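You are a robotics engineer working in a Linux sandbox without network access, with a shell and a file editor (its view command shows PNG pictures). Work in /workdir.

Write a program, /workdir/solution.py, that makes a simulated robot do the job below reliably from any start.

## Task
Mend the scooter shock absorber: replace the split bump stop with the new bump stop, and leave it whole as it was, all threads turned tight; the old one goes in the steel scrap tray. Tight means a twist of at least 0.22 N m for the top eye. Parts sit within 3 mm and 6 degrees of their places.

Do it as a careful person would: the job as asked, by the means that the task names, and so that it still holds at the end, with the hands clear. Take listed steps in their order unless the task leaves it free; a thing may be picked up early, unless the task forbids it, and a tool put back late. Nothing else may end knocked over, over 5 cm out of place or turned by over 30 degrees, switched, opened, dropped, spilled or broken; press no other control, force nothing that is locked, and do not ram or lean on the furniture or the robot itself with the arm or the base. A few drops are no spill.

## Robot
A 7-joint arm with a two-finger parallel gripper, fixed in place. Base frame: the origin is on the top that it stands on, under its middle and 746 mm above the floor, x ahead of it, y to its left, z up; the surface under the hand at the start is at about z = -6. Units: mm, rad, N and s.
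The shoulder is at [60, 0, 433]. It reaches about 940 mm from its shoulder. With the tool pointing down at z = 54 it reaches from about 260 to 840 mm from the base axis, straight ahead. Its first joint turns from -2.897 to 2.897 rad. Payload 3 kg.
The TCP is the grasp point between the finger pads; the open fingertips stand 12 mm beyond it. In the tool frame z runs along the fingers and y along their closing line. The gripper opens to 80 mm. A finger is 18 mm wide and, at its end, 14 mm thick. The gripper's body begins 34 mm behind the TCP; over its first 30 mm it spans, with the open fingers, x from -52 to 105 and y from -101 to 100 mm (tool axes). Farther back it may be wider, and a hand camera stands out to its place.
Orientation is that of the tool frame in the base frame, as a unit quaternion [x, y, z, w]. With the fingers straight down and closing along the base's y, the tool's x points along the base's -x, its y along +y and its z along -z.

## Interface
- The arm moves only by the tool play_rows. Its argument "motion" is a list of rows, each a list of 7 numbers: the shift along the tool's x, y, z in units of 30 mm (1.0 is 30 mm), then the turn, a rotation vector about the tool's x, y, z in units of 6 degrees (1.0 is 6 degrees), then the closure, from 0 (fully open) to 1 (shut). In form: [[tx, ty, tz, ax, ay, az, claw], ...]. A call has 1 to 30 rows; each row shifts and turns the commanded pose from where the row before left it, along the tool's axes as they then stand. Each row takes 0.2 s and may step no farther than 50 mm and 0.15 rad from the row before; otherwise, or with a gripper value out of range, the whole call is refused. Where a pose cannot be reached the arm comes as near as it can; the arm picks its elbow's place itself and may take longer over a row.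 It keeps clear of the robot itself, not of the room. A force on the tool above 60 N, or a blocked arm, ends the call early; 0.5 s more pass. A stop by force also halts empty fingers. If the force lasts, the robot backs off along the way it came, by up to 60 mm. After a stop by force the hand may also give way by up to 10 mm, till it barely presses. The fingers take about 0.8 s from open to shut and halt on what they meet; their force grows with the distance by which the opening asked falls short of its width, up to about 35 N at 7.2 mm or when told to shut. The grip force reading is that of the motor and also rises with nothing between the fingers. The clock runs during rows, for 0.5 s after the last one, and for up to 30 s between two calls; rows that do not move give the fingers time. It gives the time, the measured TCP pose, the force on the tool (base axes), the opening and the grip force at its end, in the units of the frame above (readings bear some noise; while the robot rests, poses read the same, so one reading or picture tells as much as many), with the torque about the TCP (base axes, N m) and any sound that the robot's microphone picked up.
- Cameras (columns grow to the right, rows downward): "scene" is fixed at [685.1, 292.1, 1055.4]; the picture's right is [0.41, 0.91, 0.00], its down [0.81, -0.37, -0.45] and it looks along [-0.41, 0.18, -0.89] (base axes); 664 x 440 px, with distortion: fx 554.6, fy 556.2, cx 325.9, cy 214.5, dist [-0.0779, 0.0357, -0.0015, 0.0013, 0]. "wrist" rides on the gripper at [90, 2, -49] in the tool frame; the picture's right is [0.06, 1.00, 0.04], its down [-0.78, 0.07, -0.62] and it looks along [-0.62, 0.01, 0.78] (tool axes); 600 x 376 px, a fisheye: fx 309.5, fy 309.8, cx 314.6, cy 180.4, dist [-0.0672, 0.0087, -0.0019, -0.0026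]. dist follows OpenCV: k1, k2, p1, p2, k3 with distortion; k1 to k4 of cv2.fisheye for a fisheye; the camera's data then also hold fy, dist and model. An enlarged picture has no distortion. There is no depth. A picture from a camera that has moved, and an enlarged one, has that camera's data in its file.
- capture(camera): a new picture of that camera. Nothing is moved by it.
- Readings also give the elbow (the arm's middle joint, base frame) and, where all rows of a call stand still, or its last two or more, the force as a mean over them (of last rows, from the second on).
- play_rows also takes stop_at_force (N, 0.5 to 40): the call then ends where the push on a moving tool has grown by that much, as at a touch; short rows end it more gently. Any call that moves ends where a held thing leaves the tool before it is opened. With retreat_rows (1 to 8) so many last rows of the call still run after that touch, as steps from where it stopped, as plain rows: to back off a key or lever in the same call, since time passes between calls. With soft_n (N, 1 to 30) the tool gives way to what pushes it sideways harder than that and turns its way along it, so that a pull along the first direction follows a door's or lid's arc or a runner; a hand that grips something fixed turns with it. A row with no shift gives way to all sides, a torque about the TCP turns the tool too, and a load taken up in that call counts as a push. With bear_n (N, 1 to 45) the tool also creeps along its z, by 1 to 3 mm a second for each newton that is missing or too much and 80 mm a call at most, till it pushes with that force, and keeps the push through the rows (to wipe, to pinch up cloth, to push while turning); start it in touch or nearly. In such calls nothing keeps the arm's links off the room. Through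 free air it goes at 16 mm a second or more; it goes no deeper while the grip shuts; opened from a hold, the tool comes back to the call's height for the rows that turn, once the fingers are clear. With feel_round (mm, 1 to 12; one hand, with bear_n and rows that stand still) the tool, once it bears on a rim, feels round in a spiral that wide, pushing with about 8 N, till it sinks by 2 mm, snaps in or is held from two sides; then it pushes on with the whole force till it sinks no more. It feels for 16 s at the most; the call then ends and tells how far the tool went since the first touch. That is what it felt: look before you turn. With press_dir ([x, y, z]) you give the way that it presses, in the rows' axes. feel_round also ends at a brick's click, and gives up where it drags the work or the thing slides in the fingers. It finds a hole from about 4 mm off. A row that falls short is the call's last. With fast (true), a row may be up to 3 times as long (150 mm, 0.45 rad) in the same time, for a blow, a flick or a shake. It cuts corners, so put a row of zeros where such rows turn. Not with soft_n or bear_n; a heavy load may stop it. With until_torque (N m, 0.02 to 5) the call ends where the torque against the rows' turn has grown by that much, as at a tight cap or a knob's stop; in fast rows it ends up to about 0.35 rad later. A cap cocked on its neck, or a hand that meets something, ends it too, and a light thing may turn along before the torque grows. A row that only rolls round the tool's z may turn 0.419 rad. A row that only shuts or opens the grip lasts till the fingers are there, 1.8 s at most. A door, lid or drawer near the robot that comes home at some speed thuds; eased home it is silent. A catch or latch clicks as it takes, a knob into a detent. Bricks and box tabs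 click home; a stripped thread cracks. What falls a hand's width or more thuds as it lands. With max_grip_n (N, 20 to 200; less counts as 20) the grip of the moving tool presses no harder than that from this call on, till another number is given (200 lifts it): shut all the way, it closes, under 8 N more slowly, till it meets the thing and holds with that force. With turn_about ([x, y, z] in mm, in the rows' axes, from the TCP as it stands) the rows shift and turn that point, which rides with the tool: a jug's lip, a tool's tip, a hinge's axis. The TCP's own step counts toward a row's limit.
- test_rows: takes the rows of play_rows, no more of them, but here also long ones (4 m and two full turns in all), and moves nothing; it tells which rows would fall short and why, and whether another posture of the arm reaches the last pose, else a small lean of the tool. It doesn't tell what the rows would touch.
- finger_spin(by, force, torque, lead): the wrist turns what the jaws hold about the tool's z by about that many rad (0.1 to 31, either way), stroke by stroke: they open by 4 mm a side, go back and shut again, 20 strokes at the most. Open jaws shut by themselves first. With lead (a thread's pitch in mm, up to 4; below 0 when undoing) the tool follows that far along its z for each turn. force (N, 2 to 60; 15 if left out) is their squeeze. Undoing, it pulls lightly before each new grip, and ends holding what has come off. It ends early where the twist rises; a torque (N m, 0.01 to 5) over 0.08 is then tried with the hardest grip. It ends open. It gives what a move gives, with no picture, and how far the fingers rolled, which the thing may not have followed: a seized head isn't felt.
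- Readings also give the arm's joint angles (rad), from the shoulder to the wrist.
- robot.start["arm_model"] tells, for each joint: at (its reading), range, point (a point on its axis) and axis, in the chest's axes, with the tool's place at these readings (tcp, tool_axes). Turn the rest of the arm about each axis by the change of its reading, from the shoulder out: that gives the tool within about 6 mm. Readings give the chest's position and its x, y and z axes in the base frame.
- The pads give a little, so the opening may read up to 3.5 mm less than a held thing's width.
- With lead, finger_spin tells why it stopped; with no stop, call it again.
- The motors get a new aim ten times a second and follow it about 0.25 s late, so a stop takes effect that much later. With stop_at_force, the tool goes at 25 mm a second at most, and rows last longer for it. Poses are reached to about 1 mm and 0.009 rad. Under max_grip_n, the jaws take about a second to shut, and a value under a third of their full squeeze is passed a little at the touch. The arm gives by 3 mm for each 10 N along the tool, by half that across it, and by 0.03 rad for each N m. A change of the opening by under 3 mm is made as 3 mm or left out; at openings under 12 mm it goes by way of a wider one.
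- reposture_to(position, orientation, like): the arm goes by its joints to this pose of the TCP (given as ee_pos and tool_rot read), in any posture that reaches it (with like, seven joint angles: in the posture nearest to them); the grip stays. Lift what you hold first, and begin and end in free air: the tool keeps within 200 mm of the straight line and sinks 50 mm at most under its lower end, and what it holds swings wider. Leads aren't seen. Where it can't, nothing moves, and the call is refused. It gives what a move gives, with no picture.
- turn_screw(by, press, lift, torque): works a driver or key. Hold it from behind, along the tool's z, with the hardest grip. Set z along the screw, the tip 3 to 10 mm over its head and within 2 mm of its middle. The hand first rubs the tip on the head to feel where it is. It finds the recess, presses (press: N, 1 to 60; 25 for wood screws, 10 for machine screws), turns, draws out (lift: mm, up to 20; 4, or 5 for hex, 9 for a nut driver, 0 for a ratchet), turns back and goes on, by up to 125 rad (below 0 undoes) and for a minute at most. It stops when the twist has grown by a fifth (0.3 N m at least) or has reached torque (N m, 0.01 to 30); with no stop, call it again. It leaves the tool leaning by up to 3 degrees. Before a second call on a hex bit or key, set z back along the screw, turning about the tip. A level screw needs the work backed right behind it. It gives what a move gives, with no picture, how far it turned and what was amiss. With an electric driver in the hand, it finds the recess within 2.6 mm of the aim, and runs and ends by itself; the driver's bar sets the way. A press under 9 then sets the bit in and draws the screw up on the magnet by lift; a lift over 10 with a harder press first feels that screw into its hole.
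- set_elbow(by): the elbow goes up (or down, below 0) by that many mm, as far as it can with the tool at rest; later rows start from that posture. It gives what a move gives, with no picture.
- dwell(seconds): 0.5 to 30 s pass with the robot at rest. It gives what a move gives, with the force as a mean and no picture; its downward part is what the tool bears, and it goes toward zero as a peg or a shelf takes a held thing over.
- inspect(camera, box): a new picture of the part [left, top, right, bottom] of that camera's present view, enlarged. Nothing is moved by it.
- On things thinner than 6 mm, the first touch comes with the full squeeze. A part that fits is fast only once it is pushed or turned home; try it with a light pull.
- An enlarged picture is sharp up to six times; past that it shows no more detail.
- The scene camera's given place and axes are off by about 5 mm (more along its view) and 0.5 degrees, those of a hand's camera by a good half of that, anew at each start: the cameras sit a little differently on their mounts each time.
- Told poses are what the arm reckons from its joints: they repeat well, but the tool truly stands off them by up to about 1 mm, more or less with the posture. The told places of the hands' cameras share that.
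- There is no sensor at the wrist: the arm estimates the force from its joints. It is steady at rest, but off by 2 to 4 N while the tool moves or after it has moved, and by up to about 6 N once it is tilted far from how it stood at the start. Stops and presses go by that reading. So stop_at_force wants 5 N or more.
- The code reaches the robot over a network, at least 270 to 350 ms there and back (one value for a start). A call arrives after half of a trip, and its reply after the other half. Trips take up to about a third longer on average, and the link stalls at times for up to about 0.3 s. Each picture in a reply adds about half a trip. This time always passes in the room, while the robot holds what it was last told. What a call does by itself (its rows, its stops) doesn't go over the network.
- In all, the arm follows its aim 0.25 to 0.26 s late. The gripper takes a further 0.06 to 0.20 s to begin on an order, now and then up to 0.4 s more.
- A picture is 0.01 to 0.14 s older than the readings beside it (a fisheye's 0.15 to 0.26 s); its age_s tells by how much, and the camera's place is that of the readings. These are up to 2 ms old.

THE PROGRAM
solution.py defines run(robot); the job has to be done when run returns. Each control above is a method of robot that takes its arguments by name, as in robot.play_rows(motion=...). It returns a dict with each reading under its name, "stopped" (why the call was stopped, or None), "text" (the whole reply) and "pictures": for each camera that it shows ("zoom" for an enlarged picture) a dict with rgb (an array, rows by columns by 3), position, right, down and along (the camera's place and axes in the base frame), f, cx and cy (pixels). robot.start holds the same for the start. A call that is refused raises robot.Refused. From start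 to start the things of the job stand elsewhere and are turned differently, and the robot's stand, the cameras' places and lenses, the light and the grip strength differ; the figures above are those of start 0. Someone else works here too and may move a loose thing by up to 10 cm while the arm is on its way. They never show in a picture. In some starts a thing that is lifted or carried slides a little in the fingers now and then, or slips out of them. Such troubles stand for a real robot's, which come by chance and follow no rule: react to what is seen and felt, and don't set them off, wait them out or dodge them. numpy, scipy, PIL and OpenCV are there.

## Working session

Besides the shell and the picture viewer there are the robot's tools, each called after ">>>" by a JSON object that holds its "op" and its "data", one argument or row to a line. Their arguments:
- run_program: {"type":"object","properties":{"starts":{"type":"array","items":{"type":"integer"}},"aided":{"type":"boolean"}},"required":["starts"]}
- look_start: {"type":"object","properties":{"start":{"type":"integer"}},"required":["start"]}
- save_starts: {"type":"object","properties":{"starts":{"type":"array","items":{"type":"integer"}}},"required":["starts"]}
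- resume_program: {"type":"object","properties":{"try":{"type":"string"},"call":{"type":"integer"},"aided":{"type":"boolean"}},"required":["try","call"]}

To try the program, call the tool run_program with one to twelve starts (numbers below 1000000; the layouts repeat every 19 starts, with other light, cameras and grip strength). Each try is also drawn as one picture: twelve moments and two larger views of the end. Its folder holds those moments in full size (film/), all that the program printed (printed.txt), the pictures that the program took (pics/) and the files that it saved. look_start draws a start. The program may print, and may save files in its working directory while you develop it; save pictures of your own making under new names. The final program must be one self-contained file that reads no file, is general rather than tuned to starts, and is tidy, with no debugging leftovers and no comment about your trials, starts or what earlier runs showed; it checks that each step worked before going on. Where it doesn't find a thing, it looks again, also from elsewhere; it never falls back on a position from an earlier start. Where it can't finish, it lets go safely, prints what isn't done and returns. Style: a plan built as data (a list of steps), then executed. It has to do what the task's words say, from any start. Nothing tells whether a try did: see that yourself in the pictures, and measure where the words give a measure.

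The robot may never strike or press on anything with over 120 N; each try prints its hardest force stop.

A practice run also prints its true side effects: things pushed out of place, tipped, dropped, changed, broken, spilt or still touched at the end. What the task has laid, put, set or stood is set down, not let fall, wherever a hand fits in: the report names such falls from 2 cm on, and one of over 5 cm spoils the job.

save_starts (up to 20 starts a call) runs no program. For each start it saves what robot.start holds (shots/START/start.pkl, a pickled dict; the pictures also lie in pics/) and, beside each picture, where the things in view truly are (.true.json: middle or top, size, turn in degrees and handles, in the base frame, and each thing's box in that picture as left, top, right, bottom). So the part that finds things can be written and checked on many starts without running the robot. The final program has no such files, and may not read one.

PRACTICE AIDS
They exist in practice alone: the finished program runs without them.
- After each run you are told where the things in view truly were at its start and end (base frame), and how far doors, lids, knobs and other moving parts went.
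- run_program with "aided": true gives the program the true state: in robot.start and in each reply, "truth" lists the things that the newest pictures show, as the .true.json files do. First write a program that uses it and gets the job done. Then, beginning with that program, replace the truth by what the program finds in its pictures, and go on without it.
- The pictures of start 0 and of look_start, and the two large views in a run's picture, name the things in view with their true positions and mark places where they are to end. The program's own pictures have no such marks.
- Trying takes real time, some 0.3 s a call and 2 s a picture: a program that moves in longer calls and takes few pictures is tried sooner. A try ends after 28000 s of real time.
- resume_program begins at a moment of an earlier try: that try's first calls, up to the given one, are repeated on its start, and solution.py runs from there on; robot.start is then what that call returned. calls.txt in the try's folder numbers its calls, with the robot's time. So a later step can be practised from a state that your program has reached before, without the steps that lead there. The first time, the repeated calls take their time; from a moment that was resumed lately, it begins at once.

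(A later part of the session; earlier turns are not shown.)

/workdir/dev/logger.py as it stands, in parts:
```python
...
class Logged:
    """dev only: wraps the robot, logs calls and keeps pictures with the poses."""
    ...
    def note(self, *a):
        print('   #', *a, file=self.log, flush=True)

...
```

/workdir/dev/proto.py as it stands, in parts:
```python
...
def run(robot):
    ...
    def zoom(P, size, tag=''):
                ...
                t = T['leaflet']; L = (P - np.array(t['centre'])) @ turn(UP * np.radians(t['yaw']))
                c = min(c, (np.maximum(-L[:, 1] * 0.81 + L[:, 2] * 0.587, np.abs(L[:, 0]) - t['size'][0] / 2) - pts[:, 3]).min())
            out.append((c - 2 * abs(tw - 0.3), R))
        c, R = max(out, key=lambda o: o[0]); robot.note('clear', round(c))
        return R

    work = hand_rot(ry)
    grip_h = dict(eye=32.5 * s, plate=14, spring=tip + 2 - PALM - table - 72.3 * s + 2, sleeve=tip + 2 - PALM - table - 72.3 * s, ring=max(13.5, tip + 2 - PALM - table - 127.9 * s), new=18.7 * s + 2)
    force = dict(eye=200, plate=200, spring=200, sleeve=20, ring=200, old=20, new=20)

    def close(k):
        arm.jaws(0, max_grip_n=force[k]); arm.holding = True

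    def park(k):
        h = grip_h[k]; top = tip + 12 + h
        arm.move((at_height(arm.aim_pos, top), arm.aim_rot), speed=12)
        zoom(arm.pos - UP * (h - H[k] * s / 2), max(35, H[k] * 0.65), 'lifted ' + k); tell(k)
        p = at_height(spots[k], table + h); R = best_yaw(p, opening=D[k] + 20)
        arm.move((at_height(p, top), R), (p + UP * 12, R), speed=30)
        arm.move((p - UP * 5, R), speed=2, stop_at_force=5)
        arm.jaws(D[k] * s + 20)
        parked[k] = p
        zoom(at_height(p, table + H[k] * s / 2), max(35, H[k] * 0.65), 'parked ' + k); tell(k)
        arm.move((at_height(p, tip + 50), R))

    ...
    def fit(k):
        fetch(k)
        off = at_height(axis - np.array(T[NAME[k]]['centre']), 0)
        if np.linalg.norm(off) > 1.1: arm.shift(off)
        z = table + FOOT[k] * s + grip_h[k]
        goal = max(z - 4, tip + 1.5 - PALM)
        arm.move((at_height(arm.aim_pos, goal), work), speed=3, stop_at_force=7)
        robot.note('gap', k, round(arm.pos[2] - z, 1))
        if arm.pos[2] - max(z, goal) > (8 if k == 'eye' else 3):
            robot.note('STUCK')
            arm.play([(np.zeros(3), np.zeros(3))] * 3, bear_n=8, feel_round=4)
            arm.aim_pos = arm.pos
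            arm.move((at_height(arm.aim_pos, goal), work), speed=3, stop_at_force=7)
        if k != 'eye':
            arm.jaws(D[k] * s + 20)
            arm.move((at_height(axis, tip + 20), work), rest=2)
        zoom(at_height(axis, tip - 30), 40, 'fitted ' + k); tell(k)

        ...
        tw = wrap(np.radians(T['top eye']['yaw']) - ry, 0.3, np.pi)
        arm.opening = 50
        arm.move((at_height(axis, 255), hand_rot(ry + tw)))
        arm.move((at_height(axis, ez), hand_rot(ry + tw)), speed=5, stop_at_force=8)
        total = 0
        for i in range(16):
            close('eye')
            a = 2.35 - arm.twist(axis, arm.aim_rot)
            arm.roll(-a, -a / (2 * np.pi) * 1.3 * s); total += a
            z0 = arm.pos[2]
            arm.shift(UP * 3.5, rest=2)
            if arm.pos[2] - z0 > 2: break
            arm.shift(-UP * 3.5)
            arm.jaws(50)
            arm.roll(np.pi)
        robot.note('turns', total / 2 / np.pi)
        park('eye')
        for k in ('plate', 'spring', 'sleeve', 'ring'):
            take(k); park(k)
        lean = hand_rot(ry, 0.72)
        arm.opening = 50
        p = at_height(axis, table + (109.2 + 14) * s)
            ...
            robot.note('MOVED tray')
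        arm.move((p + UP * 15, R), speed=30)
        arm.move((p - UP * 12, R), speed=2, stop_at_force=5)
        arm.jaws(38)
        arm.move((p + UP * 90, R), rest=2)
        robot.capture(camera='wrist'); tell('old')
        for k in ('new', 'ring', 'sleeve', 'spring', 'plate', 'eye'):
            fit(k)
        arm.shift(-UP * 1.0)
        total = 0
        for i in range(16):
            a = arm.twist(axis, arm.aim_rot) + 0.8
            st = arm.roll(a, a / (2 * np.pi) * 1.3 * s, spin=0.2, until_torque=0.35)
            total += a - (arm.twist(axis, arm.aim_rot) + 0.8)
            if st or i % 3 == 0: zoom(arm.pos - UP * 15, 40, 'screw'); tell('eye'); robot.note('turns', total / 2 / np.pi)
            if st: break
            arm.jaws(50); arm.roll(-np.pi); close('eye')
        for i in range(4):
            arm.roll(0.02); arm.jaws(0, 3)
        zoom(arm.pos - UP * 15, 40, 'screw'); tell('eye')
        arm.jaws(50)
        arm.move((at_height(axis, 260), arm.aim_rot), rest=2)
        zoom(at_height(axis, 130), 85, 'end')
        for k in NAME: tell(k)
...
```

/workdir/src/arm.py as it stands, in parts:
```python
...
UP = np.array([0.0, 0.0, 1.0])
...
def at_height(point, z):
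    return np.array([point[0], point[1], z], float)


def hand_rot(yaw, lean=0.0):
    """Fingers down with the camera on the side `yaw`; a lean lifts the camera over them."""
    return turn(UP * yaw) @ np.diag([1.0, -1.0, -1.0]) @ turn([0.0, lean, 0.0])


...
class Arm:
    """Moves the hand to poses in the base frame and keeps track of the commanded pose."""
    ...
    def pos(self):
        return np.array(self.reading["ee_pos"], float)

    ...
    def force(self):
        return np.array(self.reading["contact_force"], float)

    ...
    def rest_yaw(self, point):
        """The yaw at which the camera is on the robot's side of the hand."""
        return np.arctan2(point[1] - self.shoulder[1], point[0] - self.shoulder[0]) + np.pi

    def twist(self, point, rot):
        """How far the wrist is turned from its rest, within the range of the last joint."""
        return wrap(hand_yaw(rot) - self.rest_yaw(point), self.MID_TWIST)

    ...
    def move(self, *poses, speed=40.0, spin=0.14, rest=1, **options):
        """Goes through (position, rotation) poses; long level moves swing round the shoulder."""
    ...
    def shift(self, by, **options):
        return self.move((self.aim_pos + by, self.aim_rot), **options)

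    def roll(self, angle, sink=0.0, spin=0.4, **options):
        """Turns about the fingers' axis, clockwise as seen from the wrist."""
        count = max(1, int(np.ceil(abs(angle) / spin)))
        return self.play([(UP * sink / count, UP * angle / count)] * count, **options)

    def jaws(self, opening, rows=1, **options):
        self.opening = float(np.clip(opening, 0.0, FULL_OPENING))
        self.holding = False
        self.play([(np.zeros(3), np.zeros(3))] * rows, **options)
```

```bash
cd /workdir; grep -v " pic \|# zoom" runs/008_start0/log.txt | awk '/# turns/{f=1} f' | grep -E "#|stop_at|until|bear" | grep -v "clear" | sed 's/stop_at_force/saf/; s/stopped in row/row/' | cut -c1-190 | tail -62; tail -22 runs/008_start0/log.txt | grep -v "#" | cut -c1-150
```

```text
   # gap new 11.9
   # new [218.0, 372.0, 112.0] yaw 67.0 tilt 0 [103.0, 121.0] inhand [ 1.1  0.6 78.4]
   # ring [380.0, 410.0, -1.0] yaw 68.0 tilt 0 [-6.0, 4.0] inhand [-0.000e+00 -1.000e-01  2.221e+02]
   # ring [380.0, 410.0, -1.0] yaw 68.0 tilt 0 [-6.0, 4.0] inhand [ 0.6 -0.1 54.3]
160 [10] saf=8 t=326 p=[379.7,410.3,9.0] y=-93.7 tl=0.1 F=[-1.1,0.3,-0.2] Tz=0.2 w=46.6 g=0 
   # ring [380.0, 410.0, -1.0] yaw 68.0 tilt 0 [-6.0, 4.0] inhand [ 0.3 -0.3 10. ]
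   # ring [218.0, 372.0, 187.0] yaw 48.0 tilt 1 [182.0, 193.0] inhand [ 0.5  0.1 10.3]
165 [22] saf=7 t=339 p=[218.5,372.3,136.5] y=-113.2 tl=0.1 F=[-1.8,0.1,-0.4] Tz=0.32 w=24.3 g=35 
   # gap ring -1.1
   # ring [218.0, 372.0, 126.0] yaw 48.0 tilt 0 [121.0, 132.0] inhand [ 0.4  0.3 66.3]
   # sleeve [449.0, 331.0, 29.0] yaw 39.0 tilt 0 [-6.0, 64.0] inhand [-3.000e-01 -1.000e-01  1.936e+02]
   # sleeve [449.0, 331.0, 29.0] yaw 39.0 tilt 0 [-6.0, 64.0] inhand [ 0.2 -0.1 85.8]
173 [11] saf=8 t=351 p=[448.0,330.8,65.5] y=-122.6 tl=0.2 F=[-0.5,0.2,-0.1] Tz=0.31 w=55.3 g=0 
   # sleeve [449.0, 331.0, 29.0] yaw 39.0 tilt 0 [-6.0, 64.0] inhand [-0.1 -0.6 36.5]
   # sleeve [218.0, 372.0, 217.0] yaw 49.0 tilt 0 [182.0, 253.0] inhand [ 0.2  0.1 36.9]
178 [30] saf=7 t=367 p=[218.3,372.0,166.1] y=-113.3 tl=0.5 F=[-1.3,0.1,0.8] Tz=0.29 w=31.9 g=20 
179 [11] saf=7 t=370 p=[218.5,372.2,138.4] y=-113.3 tl=0.5 F=[-1.4,-0.3,2.6] Tz=0.22 w=31.9 g=21 
   # gap sleeve 0.8
   # sleeve [219.0, 372.0, 101.0] yaw 49.0 tilt 0 [66.0, 137.0] inhand [ 0.4 -0.3 93.1]
   # spring [359.0, 160.0, 33.0] yaw 27.0 tilt 0 [-6.0, 72.0] inhand [ -0.6  -1.  190.8]
   # spring [359.0, 160.0, 33.0] yaw 27.0 tilt 0 [-6.0, 72.0] inhand [ 0.2 -0.6 90.7]
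187 [13] saf=8 t=384 p=[358.5,160.1,68.8] y=-134.7 tl=0.1 F=[-0.5,-0.4,-0.3] Tz=0.25 w=67.9 g=0 
   # spring [359.0, 161.0, 33.0] yaw 27.0 tilt 0 [-6.0, 72.0] inhand [-0.9  0.3 35.9]
   # spring [218.0, 373.0, 222.0] yaw 49.0 tilt 0 [182.0, 261.0] inhand [-0.6  0.2 35.5]
193 [30] saf=7 t=399 p=[219.8,370.9,210.3] y=-113.3 tl=0.4 F=[-1.2,0.4,-2.3] Tz=0.24 w=44.5 g=35 row 18: touch
   # gap spring 70.7
   # STUCK
194 [3] bear_n=8 feel_round=4 t=406 p=[218.9,371.3,176.2] y=-112.7 tl=1.0 F=[-1.5,1.0,0.3] Tz=0.23 w=44.5 g=34 the tool went since the first touch: [0.0,-0.7,-32.8] | row 3: it sank and bear
195 [15] saf=7 t=408 p=[218.9,371.4,175.9] y=-112.7 tl=1.1 F=[-1.8,1.1,-1.6] Tz=0.15 w=44.5 g=35 row 2: touch
   # spring [221.0, 371.0, 106.0] yaw 51.0 tilt 0 [66.0, 145.0] inhand [ 0.8 -2.6 86.7]
   # plate [350.0, 270.0, 0.0] yaw 59.0 tilt 0 [-6.0, 6.0] inhand [ -0.5   0.5 222.7]
   # plate [350.0, 270.0, 0.0] yaw 59.0 tilt 0 [-6.0, 6.0] inhand [ 0.6 -0.4 56.1]
203 [11] saf=8 t=421 p=[349.5,270.0,7.9] y=-102.7 tl=0.3 F=[-1.2,0.6,0.1] Tz=0.47 w=71.5 g=0 
   # plate [350.0, 270.0, 0.0] yaw 59.0 tilt 0 [-6.0, 6.0] inhand [-0.  -0.3  8. ]
   # plate [219.0, 372.0, 189.0] yaw 49.0 tilt 0 [183.0, 195.0] inhand [ 0.1 -0.2  8.1]
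208 [15] saf=7 t=432 p=[219.1,372.2,159.3] y=-113.3 tl=0.1 F=[-0.4,0.4,-0.8] Tz=0.16 w=49.0 g=35 row 14: touch
   # gap plate 0.3
   # plate [219.0, 372.0, 151.0] yaw 49.0 tilt 0 [145.0, 157.0] inhand [ 0.2 -0.  41.4]
   # eye [450.0, 492.0, 18.0] yaw -111.0 tilt 0 [-6.0, 42.0] inhand [  0.7   0.4 205.3]
   # eye [450.0, 492.0, 18.0] yaw -111.0 tilt 0 [-6.0, 42.0] inhand [ 0.7 -0.3 74. ]
216 [15] saf=8 t=446 p=[450.0,491.5,26.7] y=-110.9 tl=0.3 F=[0.1,0.1,0.2] Tz=0.2 w=43.0 g=0 
   # eye [450.0, 491.0, 18.0] yaw -111.0 tilt 0 [-6.0, 42.0] inhand [ 0.5 -0.1  8.9]
   # eye [218.0, 372.0, 206.0] yaw -113.0 tilt 0 [182.0, 230.0] inhand [0.3 0.4 9. ]
221 [11] saf=7 t=457 p=[218.7,371.7,196.2] y=-113.3 tl=0.3 F=[-1.7,1.1,1.2] Tz=0.5 w=20.7 g=35 row 8: touch
   # gap eye 6.8
   # eye [219.0, 372.0, 187.0] yaw -113.0 tilt 0 [163.0, 211.0] inhand [-0.3 -0.2  9.2]
224 [4] until_torque=0.35 t=461 p=[218.9,371.5,196.0] y=-159.3 tl=0.3 F=[-1.0,-1.5,4.4] Tz=0.47 w=20.7 g=35 
   # eye [219.0, 372.0, 187.0] yaw -159.0 tilt 0 [163.0, 211.0] inhand [-0.2  0.4  9. ]
   # turns 0.12732395447351624
229 [16] until_torque=0.35 t=471 p=[217.8,371.3,194.1] y=-159.4 tl=0.1 F=[-3.9,-1.7,0.9] Tz=0.28 w=20.7 g=35 
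233 [16] until_torque=0.35 t=483 p=[218.1,371.3,194.5] y=-158.9 tl=0.1 F=[-3.4,-3.9,-0.1] Tz=0.1 w=20.7 g=34 
237 [16] until_torque=0.35 t=491 p=[219.2,371.4,194.7] y=-9.9 tl=0.2 F=[-1.1,-0.8,0.3] Tz=0.18 w=20.7 g=35 row 4: the torque grew by the amount asked; the commanded pose is now the measured 
   # eye [219.0, 372.0, 185.0] yaw 170.0 tilt 0 [161.0, 209.0] inhand [-0.3 -0.6  9.7]
   # turns 1.213197995386414
   # eye [219.0, 372.0, 185.0] yaw 166.0 tilt 0 [161.0, 209.0] inhand [-0.4 -0.6  9.7]
   # eye [219.0, 372.0, 185.0] yaw 166.0 tilt 0 [161.0, 209.0] inhand [-0.  -0.  75.4]
   # plate [219.0, 372.0, 151.0] yaw 49.0 tilt 0 [145.0, 157.0] inhand [-1.000e-01 -0.000e+00  1.094e+02]
   # spring [221.0, 371.0, 106.0] yaw 51.0 tilt 0 [66.0, 145.0] inhand [  1.9   0.5 154.4]
   # sleeve [219.0, 371.0, 101.0] yaw 52.0 tilt 0 [66.0, 137.0] inhand [-1.000e-01  1.000e+00  1.594e+02]
   # ring [219.0, 371.0, 126.0] yaw 49.0 tilt 0 [121.0, 132.0] inhand [  0.    1.  134.4]
   # old [378.0, 660.0, 7.0] yaw -142.0 tilt 0 [-3.0, 16.0] inhand [  81.2 -318.6  253.9]
   # new [219.0, 372.0, 112.0] yaw 67.0 tilt 0 [103.0, 121.0] inhand [ -0.3  -0.  148.4]
239 [1] t=493 p=[219.2,371.4,194.7] y=-10.9 tl=0.2 F=[-0.5,0.1,0.5] Tz=0.25 w=20.7 g=35 
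240 [3] t=494 p=[219.2,371.4,194.7] y=-10.9 tl=0.2 F=[-0.9,0.3,0.4] Tz=0.24 w=20.7 g=35 
241 [1] t=495 p=[219.2,371.3,194.7] y=-12.2 tl=0.2 F=[-0.3,1.0,0.6] Tz=0.26 w=20.7 g=35 
242 [3] t=497 p=[219.2,371.3,194.7] y=-12.2 tl=0.2 F=[-0.5,0.8,0.7] Tz=0.27 w=20.7 g=35 
243 [1] t=498 p=[219.2,371.3,194.7] y=-13.2 tl=0.2 F=[0.0,-1.2,0.3] Tz=0.13 w=20.7 g=34 
244 [3] t=499 p=[219.2,371.3,194.7] y=-13.2 tl=0.2 F=[-0.1,-1.4,0.8] Tz=0.13 w=20.7 g=35 
245 [1] t=500 p=[219.2,371.3,194.7] y=-14.5 tl=0.2 F=[-1.4,1.1,-0.2] Tz=0.15 w=20.7 g=35 
246 [3] t=502 p=[219.2,371.3,194.7] y=-14.5 tl=0.2 F=[-1.2,1.3,-0.3] Tz=0.14 w=20.7 g=35 
247 pic wrist zoom
248 [1] t=504 p=[219.2,371.3,194.6] y=-14.5 tl=0.2 F=[-1.4,1.1,-0.3] Tz=0.14 w=49.7 g=0 
249 [4] t=506 p=[218.7,372.0,260.4] y=-14.5 tl=0.2 F=[-0.5,1.0,1.0] Tz=0.03 w=49.7 g=0 
250 pic wrist zoom
```

```bash
cd /workdir && cat > dev/lg.sh <<'EOF'
#!/bin/bash
# lg.sh RUN FROM TO : log lines between call numbers
awk -v a=$2 -v b=$3 '{ if ($1 ~ /^[0-9]+$/) n=$1; if (n>=a && n<=b) print }' /workdir/runs/$1*/log.txt | grep -v " pic \|# zoom" | sed 's/stop_at_force/saf/; s/stopped in row/row/; s/max_grip_n/mg/' | cut -c1-${4:-200}
EOF
chmod +x dev/lg.sh; grep -n "limit\|sound\|thud" runs/008_start0/log.txt | cut -c1-250; grep "^194" runs/008_start0/log.txt; grep "# turns" runs/008_start0/log.txt | head -1; dev/lg.sh 008 123 142 170
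```

```text
36:30 [1] max_grip_n=200 t=62 p=[218.4,371.2,191.5] y=-158.6 tl=0.1 F=[1.1,-4.0,1.6] Tz=0.21 w=20.9 g=35 stopped in row 1: the force on the tool passed its limit at 60 N (the readings are from after the stop); the commanded pose is now the measured o
194 [3] bear_n=8 feel_round=4 t=406 p=[218.9,371.3,176.2] y=-112.7 tl=1.0 F=[-1.5,1.0,0.3] Tz=0.23 w=44.5 g=34 the tool went since the first touch: [0.0,-0.7,-32.8] | stopped in row 3: it sank and bears again,or is held from two sides; the commanded pose is now the measured one
   # turns 4.923954295597865
123 [1] t=246 p=[380.8,411.7,9.5] y=-93.7 tl=0.5 F=[-1.2,1.1,0.5] Tz=0.34 w=44.3 g=0 
   # ring [380.0, 410.0, -1.0] yaw 68.0 tilt 0 [-6.0, 4.0] inhand [ 1.8  0.7 10.5]
125 [7] t=248 p=[379.6,411.7,223.0] y=-93.7 tl=0.3 F=[-1.0,-1.0,1.1] Tz=0.12 w=44.3 g=0 
126 [10] t=251 p=[219.0,373.9,192.2] y=-113.3 tl=0.3 F=[-0.7,-0.1,0.0] Tz=0.23 w=50.2 g=0 
   # old [218.0, 372.0, 112.0] yaw 49.0 tilt 0 [103.0, 121.0] inhand [ 2.5  0.2 80.2]
128 [8] t=254 p=[218.5,373.1,192.2] y=-113.3 tl=40.9 F=[-1.9,0.6,0.6] Tz=0.2 w=50.2 g=0 
130 [17] saf=8 t=259 p=[218.4,373.2,116.3] y=-113.3 tl=40.9 F=[-0.6,1.5,1.7] Tz=0.3 w=50.2 g=0 
131 [1] mg=20 t=262 p=[218.8,373.0,116.4] y=-113.3 tl=40.9 F=[0.1,1.4,1.9] Tz=0.31 w=24.8 g=21 
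   # old [218.0, 372.0, 112.0] yaw 49.0 tilt 0 [103.0, 121.0] inhand [-1.9  0.3  4.1]
133 [21] saf=12 t=267 p=[218.4,372.7,212.7] y=-113.3 tl=41.2 F=[0.0,1.6,0.1] Tz=-0.07 w=24.8 g=20 
134 [7] t=270 p=[218.1,372.2,222.9] y=-113.2 tl=0.3 F=[-0.4,1.4,0.5] Tz=0.07 w=24.8 g=20 
   # old [219.0, 374.0, 218.0] yaw 43.0 tilt 41 [201.0, 236.0] inhand [-2.  -0.1  4.9]
   # clear 39
136 [26] t=276 p=[380.8,664.8,223.6] y=55.8 tl=17.7 F=[-1.2,-0.8,0.2] Tz=0.28 w=24.8 g=20 
   # over tray
138 [8] t=279 p=[381.2,664.9,32.2] y=56.2 tl=17.2 F=[-1.1,-0.1,0.4] Tz=0.16 w=24.8 g=21 
139 [15] saf=5 t=282 p=[381.3,664.6,15.6] y=56.2 tl=17.2 F=[-0.3,-1.2,0.7] Tz=0.22 w=24.8 g=21 row 12: touch
140 [1] t=284 p=[381.4,664.6,15.5] y=56.2 tl=17.2 F=[-0.1,-1.2,0.1] Tz=0.21 w=37.8 g=0 
141 [5] t=286 p=[380.3,664.1,106.8] y=56.2 tl=17.2 F=[-0.3,0.4,-0.5] Tz=0.01 w=37.8 g=0 
   # old [378.0, 660.0, 7.0] yaw -142.0 tilt 0 [-3.0, 16.0] inhand [-34.    0.3  94. ]
   # clear 21
```

```bash
cd /workdir && cat src/arm.py dev/logger.py > solution.py; cat >> solution.py <<'EOF'


def run(robot):
    robot = Logged(robot); arm = Arm(robot); T = robot.truth
    arm.opening = 0
    axis = np.array([219., 372, 0])
    def tell():
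        robot.capture(camera='wrist'); t = T['top eye']
        robot.note(t['centre'], t['yaw'], t['foot_top_z'], 'plate', T['top plate']['yaw'])
    for i in range(16):
        a = arm.twist(axis, arm.aim_rot) + 0.8
        st = arm.roll(a, a / (2 * np.pi) * 1.3, spin=0.2, until_torque=0.5)
        if st or i > 4: tell()
        if st: break
        arm.jaws(50); arm.roll(-np.pi)
        if i % 2: arm.jaws(0, max_grip_n=40)
        else:
            arm.jaws(25, max_grip_n=200); arm.jaws(0)
    for i in range(6):
        arm.roll(0.025); arm.jaws(0, 3)
    tell()
    for i in range(5):
        arm.roll(0.08); arm.jaws(0, 3); tell()
EOF
```

```text
(no output)
```

>>> {"op": "resume_program", "data": {
  "try": "runs/008_start0",
  "call": 237,
  "aided": true
}}

```text
start 0: the program ran to its end; ended at 602 s after 64 calls; force stops 2, the hardest at 60 N; side effects: sh eye is still touched; picture: runs/009_start0/film.png
truly, at the start (base frame, mm): spring seat middle [219.0, 372.0, 61.0], turned 49.0 degrees; new bump stop middle [250.0, 476.0, 3.0], turned 123.0 degrees; dust sleeve middle [219.0, 372.0, 101.0], turned 49.0 degrees; coil spring middle [219.0, 372.0, 106.0], turned 49.0 degrees; top plate middle [219.0, 372.0, 151.0], turned 49.0 degrees; top eye middle [219.0, 372.0, 181.0], turned 49.0 degrees; scrap top [381.0, 664.0, -3.0], turned 31.0 degrees
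truly, at the end (base frame, mm): spring seat middle [219.0, 372.0, 61.0], turned 58.0 degrees; dust sleeve middle [220.0, 372.0, 101.0], turned 55.0 degrees; coil spring middle [221.0, 371.0, 106.0], turned 51.0 degrees; top plate middle [218.0, 371.0, 151.0], turned 48.0 degrees; top eye middle [219.0, 372.0, 181.0], turned -15.0 degrees; split bump stop middle [378.0, 660.0, 7.0], turned -142.0 degrees; scrap top [382.0, 665.0, -3.0], turned 31.0 degrees; leaflet middle [80.0, 530.0, 132.0], turned 47.0 degrees; steel scrap tray middle [382.0, 665.0, 6.0], turned 31.0 degrees
```

```bash
cd /workdir; dev/lg.sh 009 1 9 130; dev/lg.sh 009 24 99 160 | grep -v "^[0-9]* \[1\] t"
```

```text
1 [14] until_torque=0.5 t=495 p=[217.7,371.2,194.2] y=-159.0 tl=0.2 F=[-5.0,0.3,-0.2] Tz=0.21 w=20.7 g=35 
2 [1] t=497 p=[217.8,371.3,194.2] y=-159.5 tl=0.3 F=[-1.0,1.1,0.0] Tz=0.22 w=49.7 g=0 
3 [8] t=499 p=[219.6,371.7,194.4] y=21.6 tl=0.3 F=[-1.2,0.8,0.7] Tz=0.21 w=49.7 g=0 
4 [1] mg=200 t=500 p=[219.4,371.7,194.4] y=21.0 tl=0.3 F=[-1.4,1.0,0.4] Tz=0.2 w=24.7 g=0 
5 [1] t=502 p=[219.3,371.8,194.4] y=21.0 tl=0.3 F=[-1.7,1.6,0.4] Tz=0.14 w=20.9 g=35 
6 [16] until_torque=0.5 t=506 p=[217.7,371.1,193.7] y=-159.4 tl=0.3 F=[-3.7,-2.5,-0.1] Tz=0.37 w=20.7 g=34 
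7 [1] t=508 p=[217.7,371.1,193.7] y=-159.6 tl=0.2 F=[-0.6,0.8,1.2] Tz=0.19 w=49.7 g=0 
8 [8] t=511 p=[219.2,371.5,195.0] y=21.6 tl=0.3 F=[-0.1,1.1,0.0] Tz=0.19 w=49.7 g=0 
9 [1] mg=40 t=512 p=[218.9,371.6,194.9] y=21.1 tl=0.3 F=[-0.8,0.8,0.4] Tz=0.15 w=20.9 g=35 
24 [16] until_torque=0.5 t=549 p=[217.9,371.1,193.9] y=-159.0 tl=0.0 F=[-6.5,-2.4,1.6] Tz=0.13 w=20.7 g=35 
   # [219.0, 372.0, 182.0] -159.0 [158.0, 205.0] plate 49.0
27 [8] t=554 p=[219.3,371.1,194.2] y=21.4 tl=0.2 F=[0.0,1.2,0.5] Tz=0.19 w=49.7 g=0 
28 [1] mg=40 t=555 p=[218.8,371.6,194.1] y=21.2 tl=0.2 F=[-1.4,2.4,-0.1] Tz=0.24 w=20.7 g=35 
29 [16] until_torque=0.5 t=560 p=[218.3,371.5,193.6] y=-158.9 tl=0.1 F=[-5.8,2.3,0.7] Tz=0.41 w=20.7 g=35 
   # [219.0, 372.0, 181.0] 21.0 [157.0, 205.0] plate 49.0
32 [8] t=564 p=[219.0,371.6,194.7] y=21.6 tl=0.5 F=[-0.9,0.2,0.4] Tz=0.11 w=49.7 g=0 
33 [1] mg=200 t=566 p=[218.9,371.6,194.6] y=21.1 tl=0.5 F=[-0.4,0.2,0.2] Tz=0.16 w=24.7 g=0 
35 [16] until_torque=0.5 t=568 p=[219.2,371.7,194.3] y=4.6 tl=0.3 F=[-0.2,3.3,0.7] Tz=0.63 w=21.8 g=36 row 3: the force on the tool passed its limit at 60 N (th
   # [219.0, 372.0, 181.0] 9.0 [157.0, 205.0] plate 49.0
38 [3] t=572 p=[219.2,371.6,194.3] y=3.4 tl=0.3 F=[0.6,1.2,1.7] Tz=0.78 w=21.6 g=35 
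40 [3] t=574 p=[219.2,371.6,194.3] y=1.9 tl=0.2 F=[0.4,1.3,2.9] Tz=0.79 w=21.4 g=35 
42 [3] t=577 p=[219.2,371.6,194.2] y=0.6 tl=0.2 F=[-0.3,0.6,2.7] Tz=0.78 w=21.4 g=35 
44 [3] t=579 p=[219.2,371.6,194.2] y=-0.7 tl=0.2 F=[-0.4,-0.7,0.3] Tz=0.67 w=21.4 g=36 
46 [3] t=582 p=[219.3,371.4,194.1] y=-2.3 tl=0.2 F=[-0.9,-0.3,0.8] Tz=0.6 w=21.4 g=35 
48 [3] t=585 p=[219.3,371.4,194.0] y=-3.4 tl=0.2 F=[0.3,0.6,0.2] Tz=0.48 w=21.4 g=35 
   # [219.0, 372.0, 181.0] 0.0 [157.0, 205.0] plate 49.0
51 [3] t=588 p=[219.2,371.3,194.0] y=-8.0 tl=0.2 F=[-2.0,-1.4,0.0] Tz=0.67 w=21.6 g=34 
   # [219.0, 372.0, 181.0] -4.0 [157.0, 205.0] plate 49.0
54 [3] t=591 p=[219.2,371.3,194.0] y=-12.4 tl=0.2 F=[0.3,2.7,1.1] Tz=0.66 w=21.8 g=35 
   # [219.0, 372.0, 181.0] -8.0 [157.0, 205.0] plate 49.0
57 [3] t=594 p=[219.3,371.3,194.0] y=-17.0 tl=0.1 F=[-0.9,1.2,1.8] Tz=0.92 w=22.1 g=35 
   # [219.0, 372.0, 181.0] -11.0 [157.0, 205.0] plate 49.0
60 [3] t=597 p=[219.2,371.3,193.9] y=-21.3 tl=0.1 F=[-0.4,2.3,3.0] Tz=0.95 w=23.0 g=35 
   # [219.0, 372.0, 181.0] -13.0 [157.0, 205.0] plate 48.0
63 [3] t=601 p=[218.9,371.3,194.1] y=-26.1 tl=0.2 F=[1.6,1.1,0.9] Tz=1.13 w=23.9 g=34 
   # [219.0, 372.0, 181.0] -15.0 [157.0, 205.0] plate 48.0
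```

```bash
cd /workdir && dev/lg.sh 008 15 80 110 | grep -v "^[0-9]* \[1\] t" | awk 'NR<8 || NR>44'; grep -c "until" runs/009_start0/log.txt; grep "^35 " runs/009_start0/log.txt | cut -c100-
```

```text
   # {'ring': array([380., 410.,   0.]), 'plate': array([350., 270.,   0.]), 'sleeve': array([450., 330.,   0.
16 [26] t=34 p=[218.5,372.9,255.2] y=-131.1 tl=0.3 F=[-1.6,0.4,-0.3] Tz=0.21 w=50.0 g=0 
17 [15] saf=8 t=38 p=[218.2,372.6,190.2] y=-131.0 tl=0.3 F=[-1.4,0.6,-0.6] Tz=0.35 w=50.0 g=0 
18 [1] mg=200 t=40 p=[219.1,371.7,190.1] y=-131.1 tl=0.1 F=[0.7,-1.8,-0.4] Tz=0.25 w=20.7 g=35 
19 [7] t=42 p=[218.0,371.1,190.8] y=21.9 tl=0.3 F=[-0.6,-4.4,1.3] Tz=0.15 w=20.7 g=35 
20 [3] t=43 p=[218.0,371.1,190.8] y=21.6 tl=0.3 F=[-1.0,-2.9,-8.5] Tz=0.13 w=20.7 g=35 
21 [2] t=45 p=[218.0,371.1,190.8] y=21.6 tl=0.3 F=[-2.3,-4.8,-0.3] Tz=0.19 w=20.7 g=35 
67 [8] t=130 p=[218.3,371.4,197.1] y=21.7 tl=0.2 F=[-0.7,-3.0,2.5] Tz=-0.01 w=20.7 g=35 
68 [3] t=131 p=[218.3,371.4,197.1] y=21.6 tl=0.2 F=[3.5,0.1,-9.7] Tz=0.02 w=20.7 g=35 
69 [2] t=133 p=[218.3,371.4,197.1] y=21.6 tl=0.2 F=[-0.7,-3.7,2.3] Tz=0.03 w=20.7 g=35 
71 [8] t=137 p=[218.5,372.3,197.5] y=-158.9 tl=0.3 F=[-2.0,0.8,0.5] Tz=0.25 w=49.7 g=0 
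72 [1] mg=200 t=138 p=[218.8,371.5,197.4] y=-158.6 tl=0.4 F=[-0.6,-1.5,1.0] Tz=0.21 w=20.7 g=34 
73 [8] t=141 p=[218.4,371.8,197.7] y=21.6 tl=0.3 F=[-0.3,-0.4,1.1] Tz=0.1 w=20.7 g=35 
74 [3] t=142 p=[218.1,371.8,201.3] y=21.4 tl=0.2 F=[-0.8,-0.2,0.0] Tz=-0.06 w=20.7 g=35 
   # turns 4.923954295597865
75 [3] t=144 p=[217.6,371.8,218.3] y=21.4 tl=0.2 F=[-1.6,0.6,0.8] Tz=0.01 w=20.7 g=35 
   # eye [218.0, 372.0, 208.0] yaw 21.0 tilt 0 [183.0, 232.0] inhand [ 0.4 -0.  10.3]
   # clear 40
77 [25] t=150 p=[450.1,490.8,39.9] y=-111.1 tl=0.2 F=[-1.7,0.8,0.5] Tz=0.28 w=20.7 g=35 
78 [10] saf=5 t=153 p=[450.9,491.7,28.5] y=-111.1 tl=0.2 F=[-1.1,0.1,0.6] Tz=0.31 w=20.7 g=35 row 9: touch
   # eye [450.0, 492.0, 18.0] yaw -111.0 tilt 0 [-6.0, 42.0] inhand [-0.4  0.7 10.4]
8
=36 stopped in row 3: the force on the tool passed its limit at 60 N (the readings are from after the stop); the commanded pose is now the measured one
```

```bash
cd /workdir && cat src/arm.py dev/logger.py > solution.py; cat >> solution.py <<'EOF'


def run(robot):
    robot = Logged(robot); arm = Arm(robot); T = robot.truth
    arm.opening = 0
    axis = np.array([218.6, 371.6, 0])
    def tell(tag):
        robot.capture(camera='wrist'); t = T['top eye']
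        robot.note(tag, t['centre'], t['yaw'], t['foot_top_z'], 'Tz', arm.reading['ft_torque'][2], 'w', arm.width, 'z', arm.pos[2], 'Fz', arm.force[2])
    ry = arm.rest_yaw(axis)
    for tw0, push in ((2.0, 1.0), (1.2, 0.0), (0.0, 2.5)):
        R = hand_rot(ry + tw0)
        arm.move((at_height(axis, 215), R), spin=0.14)
        arm.move((at_height(axis, 185), R), speed=2, stop_at_force=6)
        arm.shift(-UP * push)
        tell('PUT ON')
        total = 0; goal = 4.55 * 2 * np.pi
        while total < goal - 1e-3:
            a = min(arm.twist(axis, arm.aim_rot) + 0.8, goal - total)
            if goal - total - a < 0.3: a = goal - total
            arm.roll(a, a / (2 * np.pi) * 1.3); total += a
            if total < goal - 1e-3 or arm.twist(axis, arm.aim_rot) < -0.2:
                arm.jaws(44); arm.roll(-np.pi); arm.jaws(25); arm.jaws(0)
        for i in range(14):
            arm.roll(0.1, spin=0.05); total += 0.1
            tell(f'deg {np.degrees(total):.0f}')
            if arm.reading['ft_torque'][2] > 0.8 or arm.width > 22: break
        back = 0; goal = total - 0.6
        while back < goal - 1e-3:
            a = min(2.35 - arm.twist(axis, arm.aim_rot), goal - back)
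            if a > 0: arm.roll(-a, -a / (2 * np.pi) * 1.3); back += a
            if back < goal - 1e-3:
                arm.jaws(44); arm.roll(np.pi); arm.jaws(25); arm.jaws(0)
        if arm.twist(axis, arm.aim_rot) > 1.5:
            arm.jaws(44); arm.roll(np.pi); arm.jaws(25); arm.jaws(0)
        z0 = arm.pos[2]
        arm.shift(UP * 3)
        for i in range(16):
            if arm.pos[2] > z0 + 1.2: break
            arm.roll(-0.1); back += 0.1
        tell(f'FREE at {np.degrees(total - back):.0f}')
        arm.move((at_height(axis, 215), arm.aim_rot), speed=3, stop_at_force=15)
EOF
```

```text
(no output)
```

>>> {"op": "resume_program", "data": {
  "try": "runs/008_start0",
  "call": 219,
  "aided": true
}}

```text
start 0: the program ran to its end; ended at 1101 s after 378 calls; force stops 2, the hardest at 60 N; side effects: sh eye is still touched; picture: runs/010_start0/film.png
truly, at the start (base frame, mm): spring seat middle [219.0, 372.0, 61.0], turned 49.0 degrees; new bump stop middle [250.0, 476.0, 3.0], turned 123.0 degrees; dust sleeve middle [219.0, 372.0, 101.0], turned 49.0 degrees; coil spring middle [219.0, 372.0, 106.0], turned 49.0 degrees; top plate middle [219.0, 372.0, 151.0], turned 49.0 degrees; top eye middle [219.0, 372.0, 181.0], turned 49.0 degrees; scrap top [381.0, 664.0, -3.0], turned 31.0 degrees
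truly, at the end (base frame, mm): spring seat middle [219.0, 372.0, 61.0], turned 58.0 degrees; coil spring middle [221.0, 371.0, 106.0], turned 51.0 degrees; top plate middle [219.0, 372.0, 151.0], turned 49.0 degrees; top eye middle [219.0, 372.0, 210.0], turned -111.0 degrees; split bump stop middle [378.0, 660.0, 7.0], turned -142.0 degrees; scrap top [382.0, 665.0, -3.0], turned 31.0 degrees; leaflet middle [80.0, 530.0, 132.0], turned 47.0 degrees; steel scrap tray middle [382.0, 665.0, 6.0], turned 31.0 degrees
```

```bash
cd /workdir; grep "#\|limit" runs/010*/log.txt | sed 's/\[219.0, 372.0, [0-9.]*\]//' | cut -c1-120
```

```text
   # PUT ON  1.0 [163.0, 211.0] Tz 0.3 w 20.7 z 196.1 Fz -0.6
   # deg 1644  158.0 [157.0, 205.0] Tz 0.23 w 20.7 z 187.8 Fz 0.4
   # deg 1649  152.0 [157.0, 205.0] Tz 0.18 w 20.7 z 187.8 Fz 0.0
   # deg 1655  147.0 [157.0, 205.0] Tz 0.28 w 20.7 z 187.8 Fz 7.2
   # deg 1661  141.0 [157.0, 205.0] Tz 0.3 w 20.7 z 187.8 Fz 0.8
   # deg 1667  135.0 [157.0, 205.0] Tz 0.32 w 20.7 z 187.7 Fz 3.2
   # deg 1672  130.0 [157.0, 205.0] Tz 0.31 w 20.7 z 187.7 Fz 1.3
   # deg 1678  124.0 [157.0, 205.0] Tz 0.46 w 20.7 z 187.7 Fz 3.3
   # deg 1684  119.0 [157.0, 205.0] Tz 0.64 w 20.9 z 187.7 Fz 2.0
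   # deg 1690  114.0 [157.0, 205.0] Tz 1.01 w 20.9 z 187.6 Fz 3.8
   # FREE at -0  1.0 [165.0, 213.0] Tz 0.08 w 20.7 z 197.9 Fz 0.3
   # PUT ON  -44.0 [163.0, 211.0] Tz 0.26 w 20.7 z 195.6 Fz -9.8
   # deg 1644  112.0 [157.0, 205.0] Tz 0.08 w 20.7 z 187.9 Fz -0.1
   # deg 1649  106.0 [157.0, 205.0] Tz 0.21 w 20.7 z 187.9 Fz 0.8
   # deg 1655  101.0 [157.0, 205.0] Tz 0.36 w 20.7 z 188.2 Fz 0.4
   # deg 1661  95.0 [157.0, 205.0] Tz 0.42 w 20.7 z 188.1 Fz 0.9
   # deg 1667  89.0 [157.0, 205.0] Tz 0.31 w 20.7 z 188.1 Fz 0.8
   # deg 1672  84.0 [157.0, 205.0] Tz 0.32 w 20.7 z 188.1 Fz 0.7
   # deg 1678  78.0 [157.0, 205.0] Tz 0.65 w 20.7 z 188.1 Fz 2.7
   # deg 1684  73.0 [157.0, 205.0] Tz 0.57 w 20.9 z 188.0 Fz 0.4
   # deg 1690  68.0 [157.0, 205.0] Tz 1.04 w 20.9 z 187.9 Fz -0.8
   # FREE at -0 [219.0, 371.0, 189.0] -44.0 [165.0, 213.0] Tz -0.09 w 20.7 z 199.2 Fz 0.7
   # PUT ON  -113.0 [163.0, 211.0] Tz 0.4 w 20.7 z 196.1 Fz 7.9
   # deg 1644  43.0 [157.0, 205.0] Tz 0.27 w 20.7 z 186.1 Fz 2.6
   # deg 1649  38.0 [157.0, 205.0] Tz 0.12 w 20.7 z 186.1 Fz 1.8
   # deg 1655  32.0 [157.0, 205.0] Tz -0.01 w 20.7 z 186.1 Fz -0.8
   # deg 1661  26.0 [157.0, 205.0] Tz 0.24 w 20.7 z 186.0 Fz 0.7
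   # deg 1667  21.0 [157.0, 205.0] Tz 0.27 w 20.7 z 186.0 Fz 1.4
   # deg 1672  15.0 [157.0, 205.0] Tz 0.42 w 20.7 z 186.0 Fz 0.9
   # deg 1678  10.0 [157.0, 205.0] Tz 0.63 w 20.7 z 186.0 Fz 3.6
   # deg 1684  4.0 [157.0, 205.0] Tz 0.88 w 20.9 z 186.0 Fz 4.0
317 [1] t=996 p=[217.5,371.5,185.6] y=7.3 tl=0.1 F=[-4.1,-1.9,4.5] Tz=0.48 w=20.7 g=35 stopped in row 1: the force on th
   # FREE at -17 [218.0, 372.0, 190.0] -111.0 [166.0, 214.0] Tz 0.05 w 20.7 z 197.1 Fz 0.6
```

```bash
cd /workdir
python3 - <<'EOF'
s=open('dev/proto.py').read()
s=s.replace("""        arm.jaws(0, max_grip_n=force[k]); arm.holding = True""","""        if k == 'eye' and arm.width > 30: arm.jaws(21 * s + 4)
        arm.jaws(0, max_grip_n=force[k]); arm.holding = True""")
s=s.replace("force = dict(eye=200, plate=200, spring=200, sleeve=20, ring=200, old=20, new=20)","force = dict(eye=200, plate=30, spring=30, sleeve=20, ring=30, old=20, new=20)")
s=s.replace("""            arm.roll(-a, -a / (2 * np.pi) * 1.3 * s); total += a
            z0 = arm.pos[2]
            arm.shift(UP * 3.5, rest=2)
            if arm.pos[2] - z0 > 2: break
            arm.shift(-UP * 3.5)
""","""            if i == 0: arm.roll(-0.3, spin=0.06); total += 0.3; a -= 0.3
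            arm.roll(-a, -a / (2 * np.pi) * 1.4 * s); total += a
            if total > 5.5 * np.pi:
                z0 = arm.pos[2]
                arm.shift(UP * 3.5, rest=2)
                if arm.pos[2] - z0 > 2: break
                arm.shift(-UP * 3.5)
""")
s=s.replace("""        if np.linalg.norm(off) > 1.1: arm.shift(off)""","""        if np.linalg.norm(off) > 1.9: arm.shift(off); robot.note('SHIFTED', off)""")
a=s.index("        arm.shift(-UP * 1.0)"); b=s.index("        zoom(arm.pos - UP * 15, 40, 'screw'); tell('eye')\n        arm.jaws(50)")
s=s[:a]+"""        total = 0; goal = 3.9 * 2 * np.pi
        while total < goal - 1e-3:
            a = min(arm.twist(axis, arm.aim_rot) + 0.8, goal - total)
            arm.roll(a, a / (2 * np.pi) * 1.3 * s); total += a
            if total < goal - 1e-3:
                arm.jaws(44); arm.roll(-np.pi); close('eye')
        for i in range(5):
            t0 = arm.twist(axis, arm.aim_rot)
            st = arm.roll(t0 + 0.8, spin=0.05, until_torque=0.5)
            total += t0 - arm.twist(axis, arm.aim_rot)
            if st: robot.note('TIGHT deg', np.degrees(total), 's', s, arm.reading['ft_torque'][2], 'base', T['spring seat']['yaw'])
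            if st and arm.reading['ft_torque'][2] > 0.5: break
            if not st: arm.jaws(44); arm.roll(-np.pi); close('eye')
"""+s[b:]
open('dev/proto.py','w').write(s)
EOF
cat src/arm.py dev/logger.py dev/proto.py > solution.py
```

```text
(no output)
```

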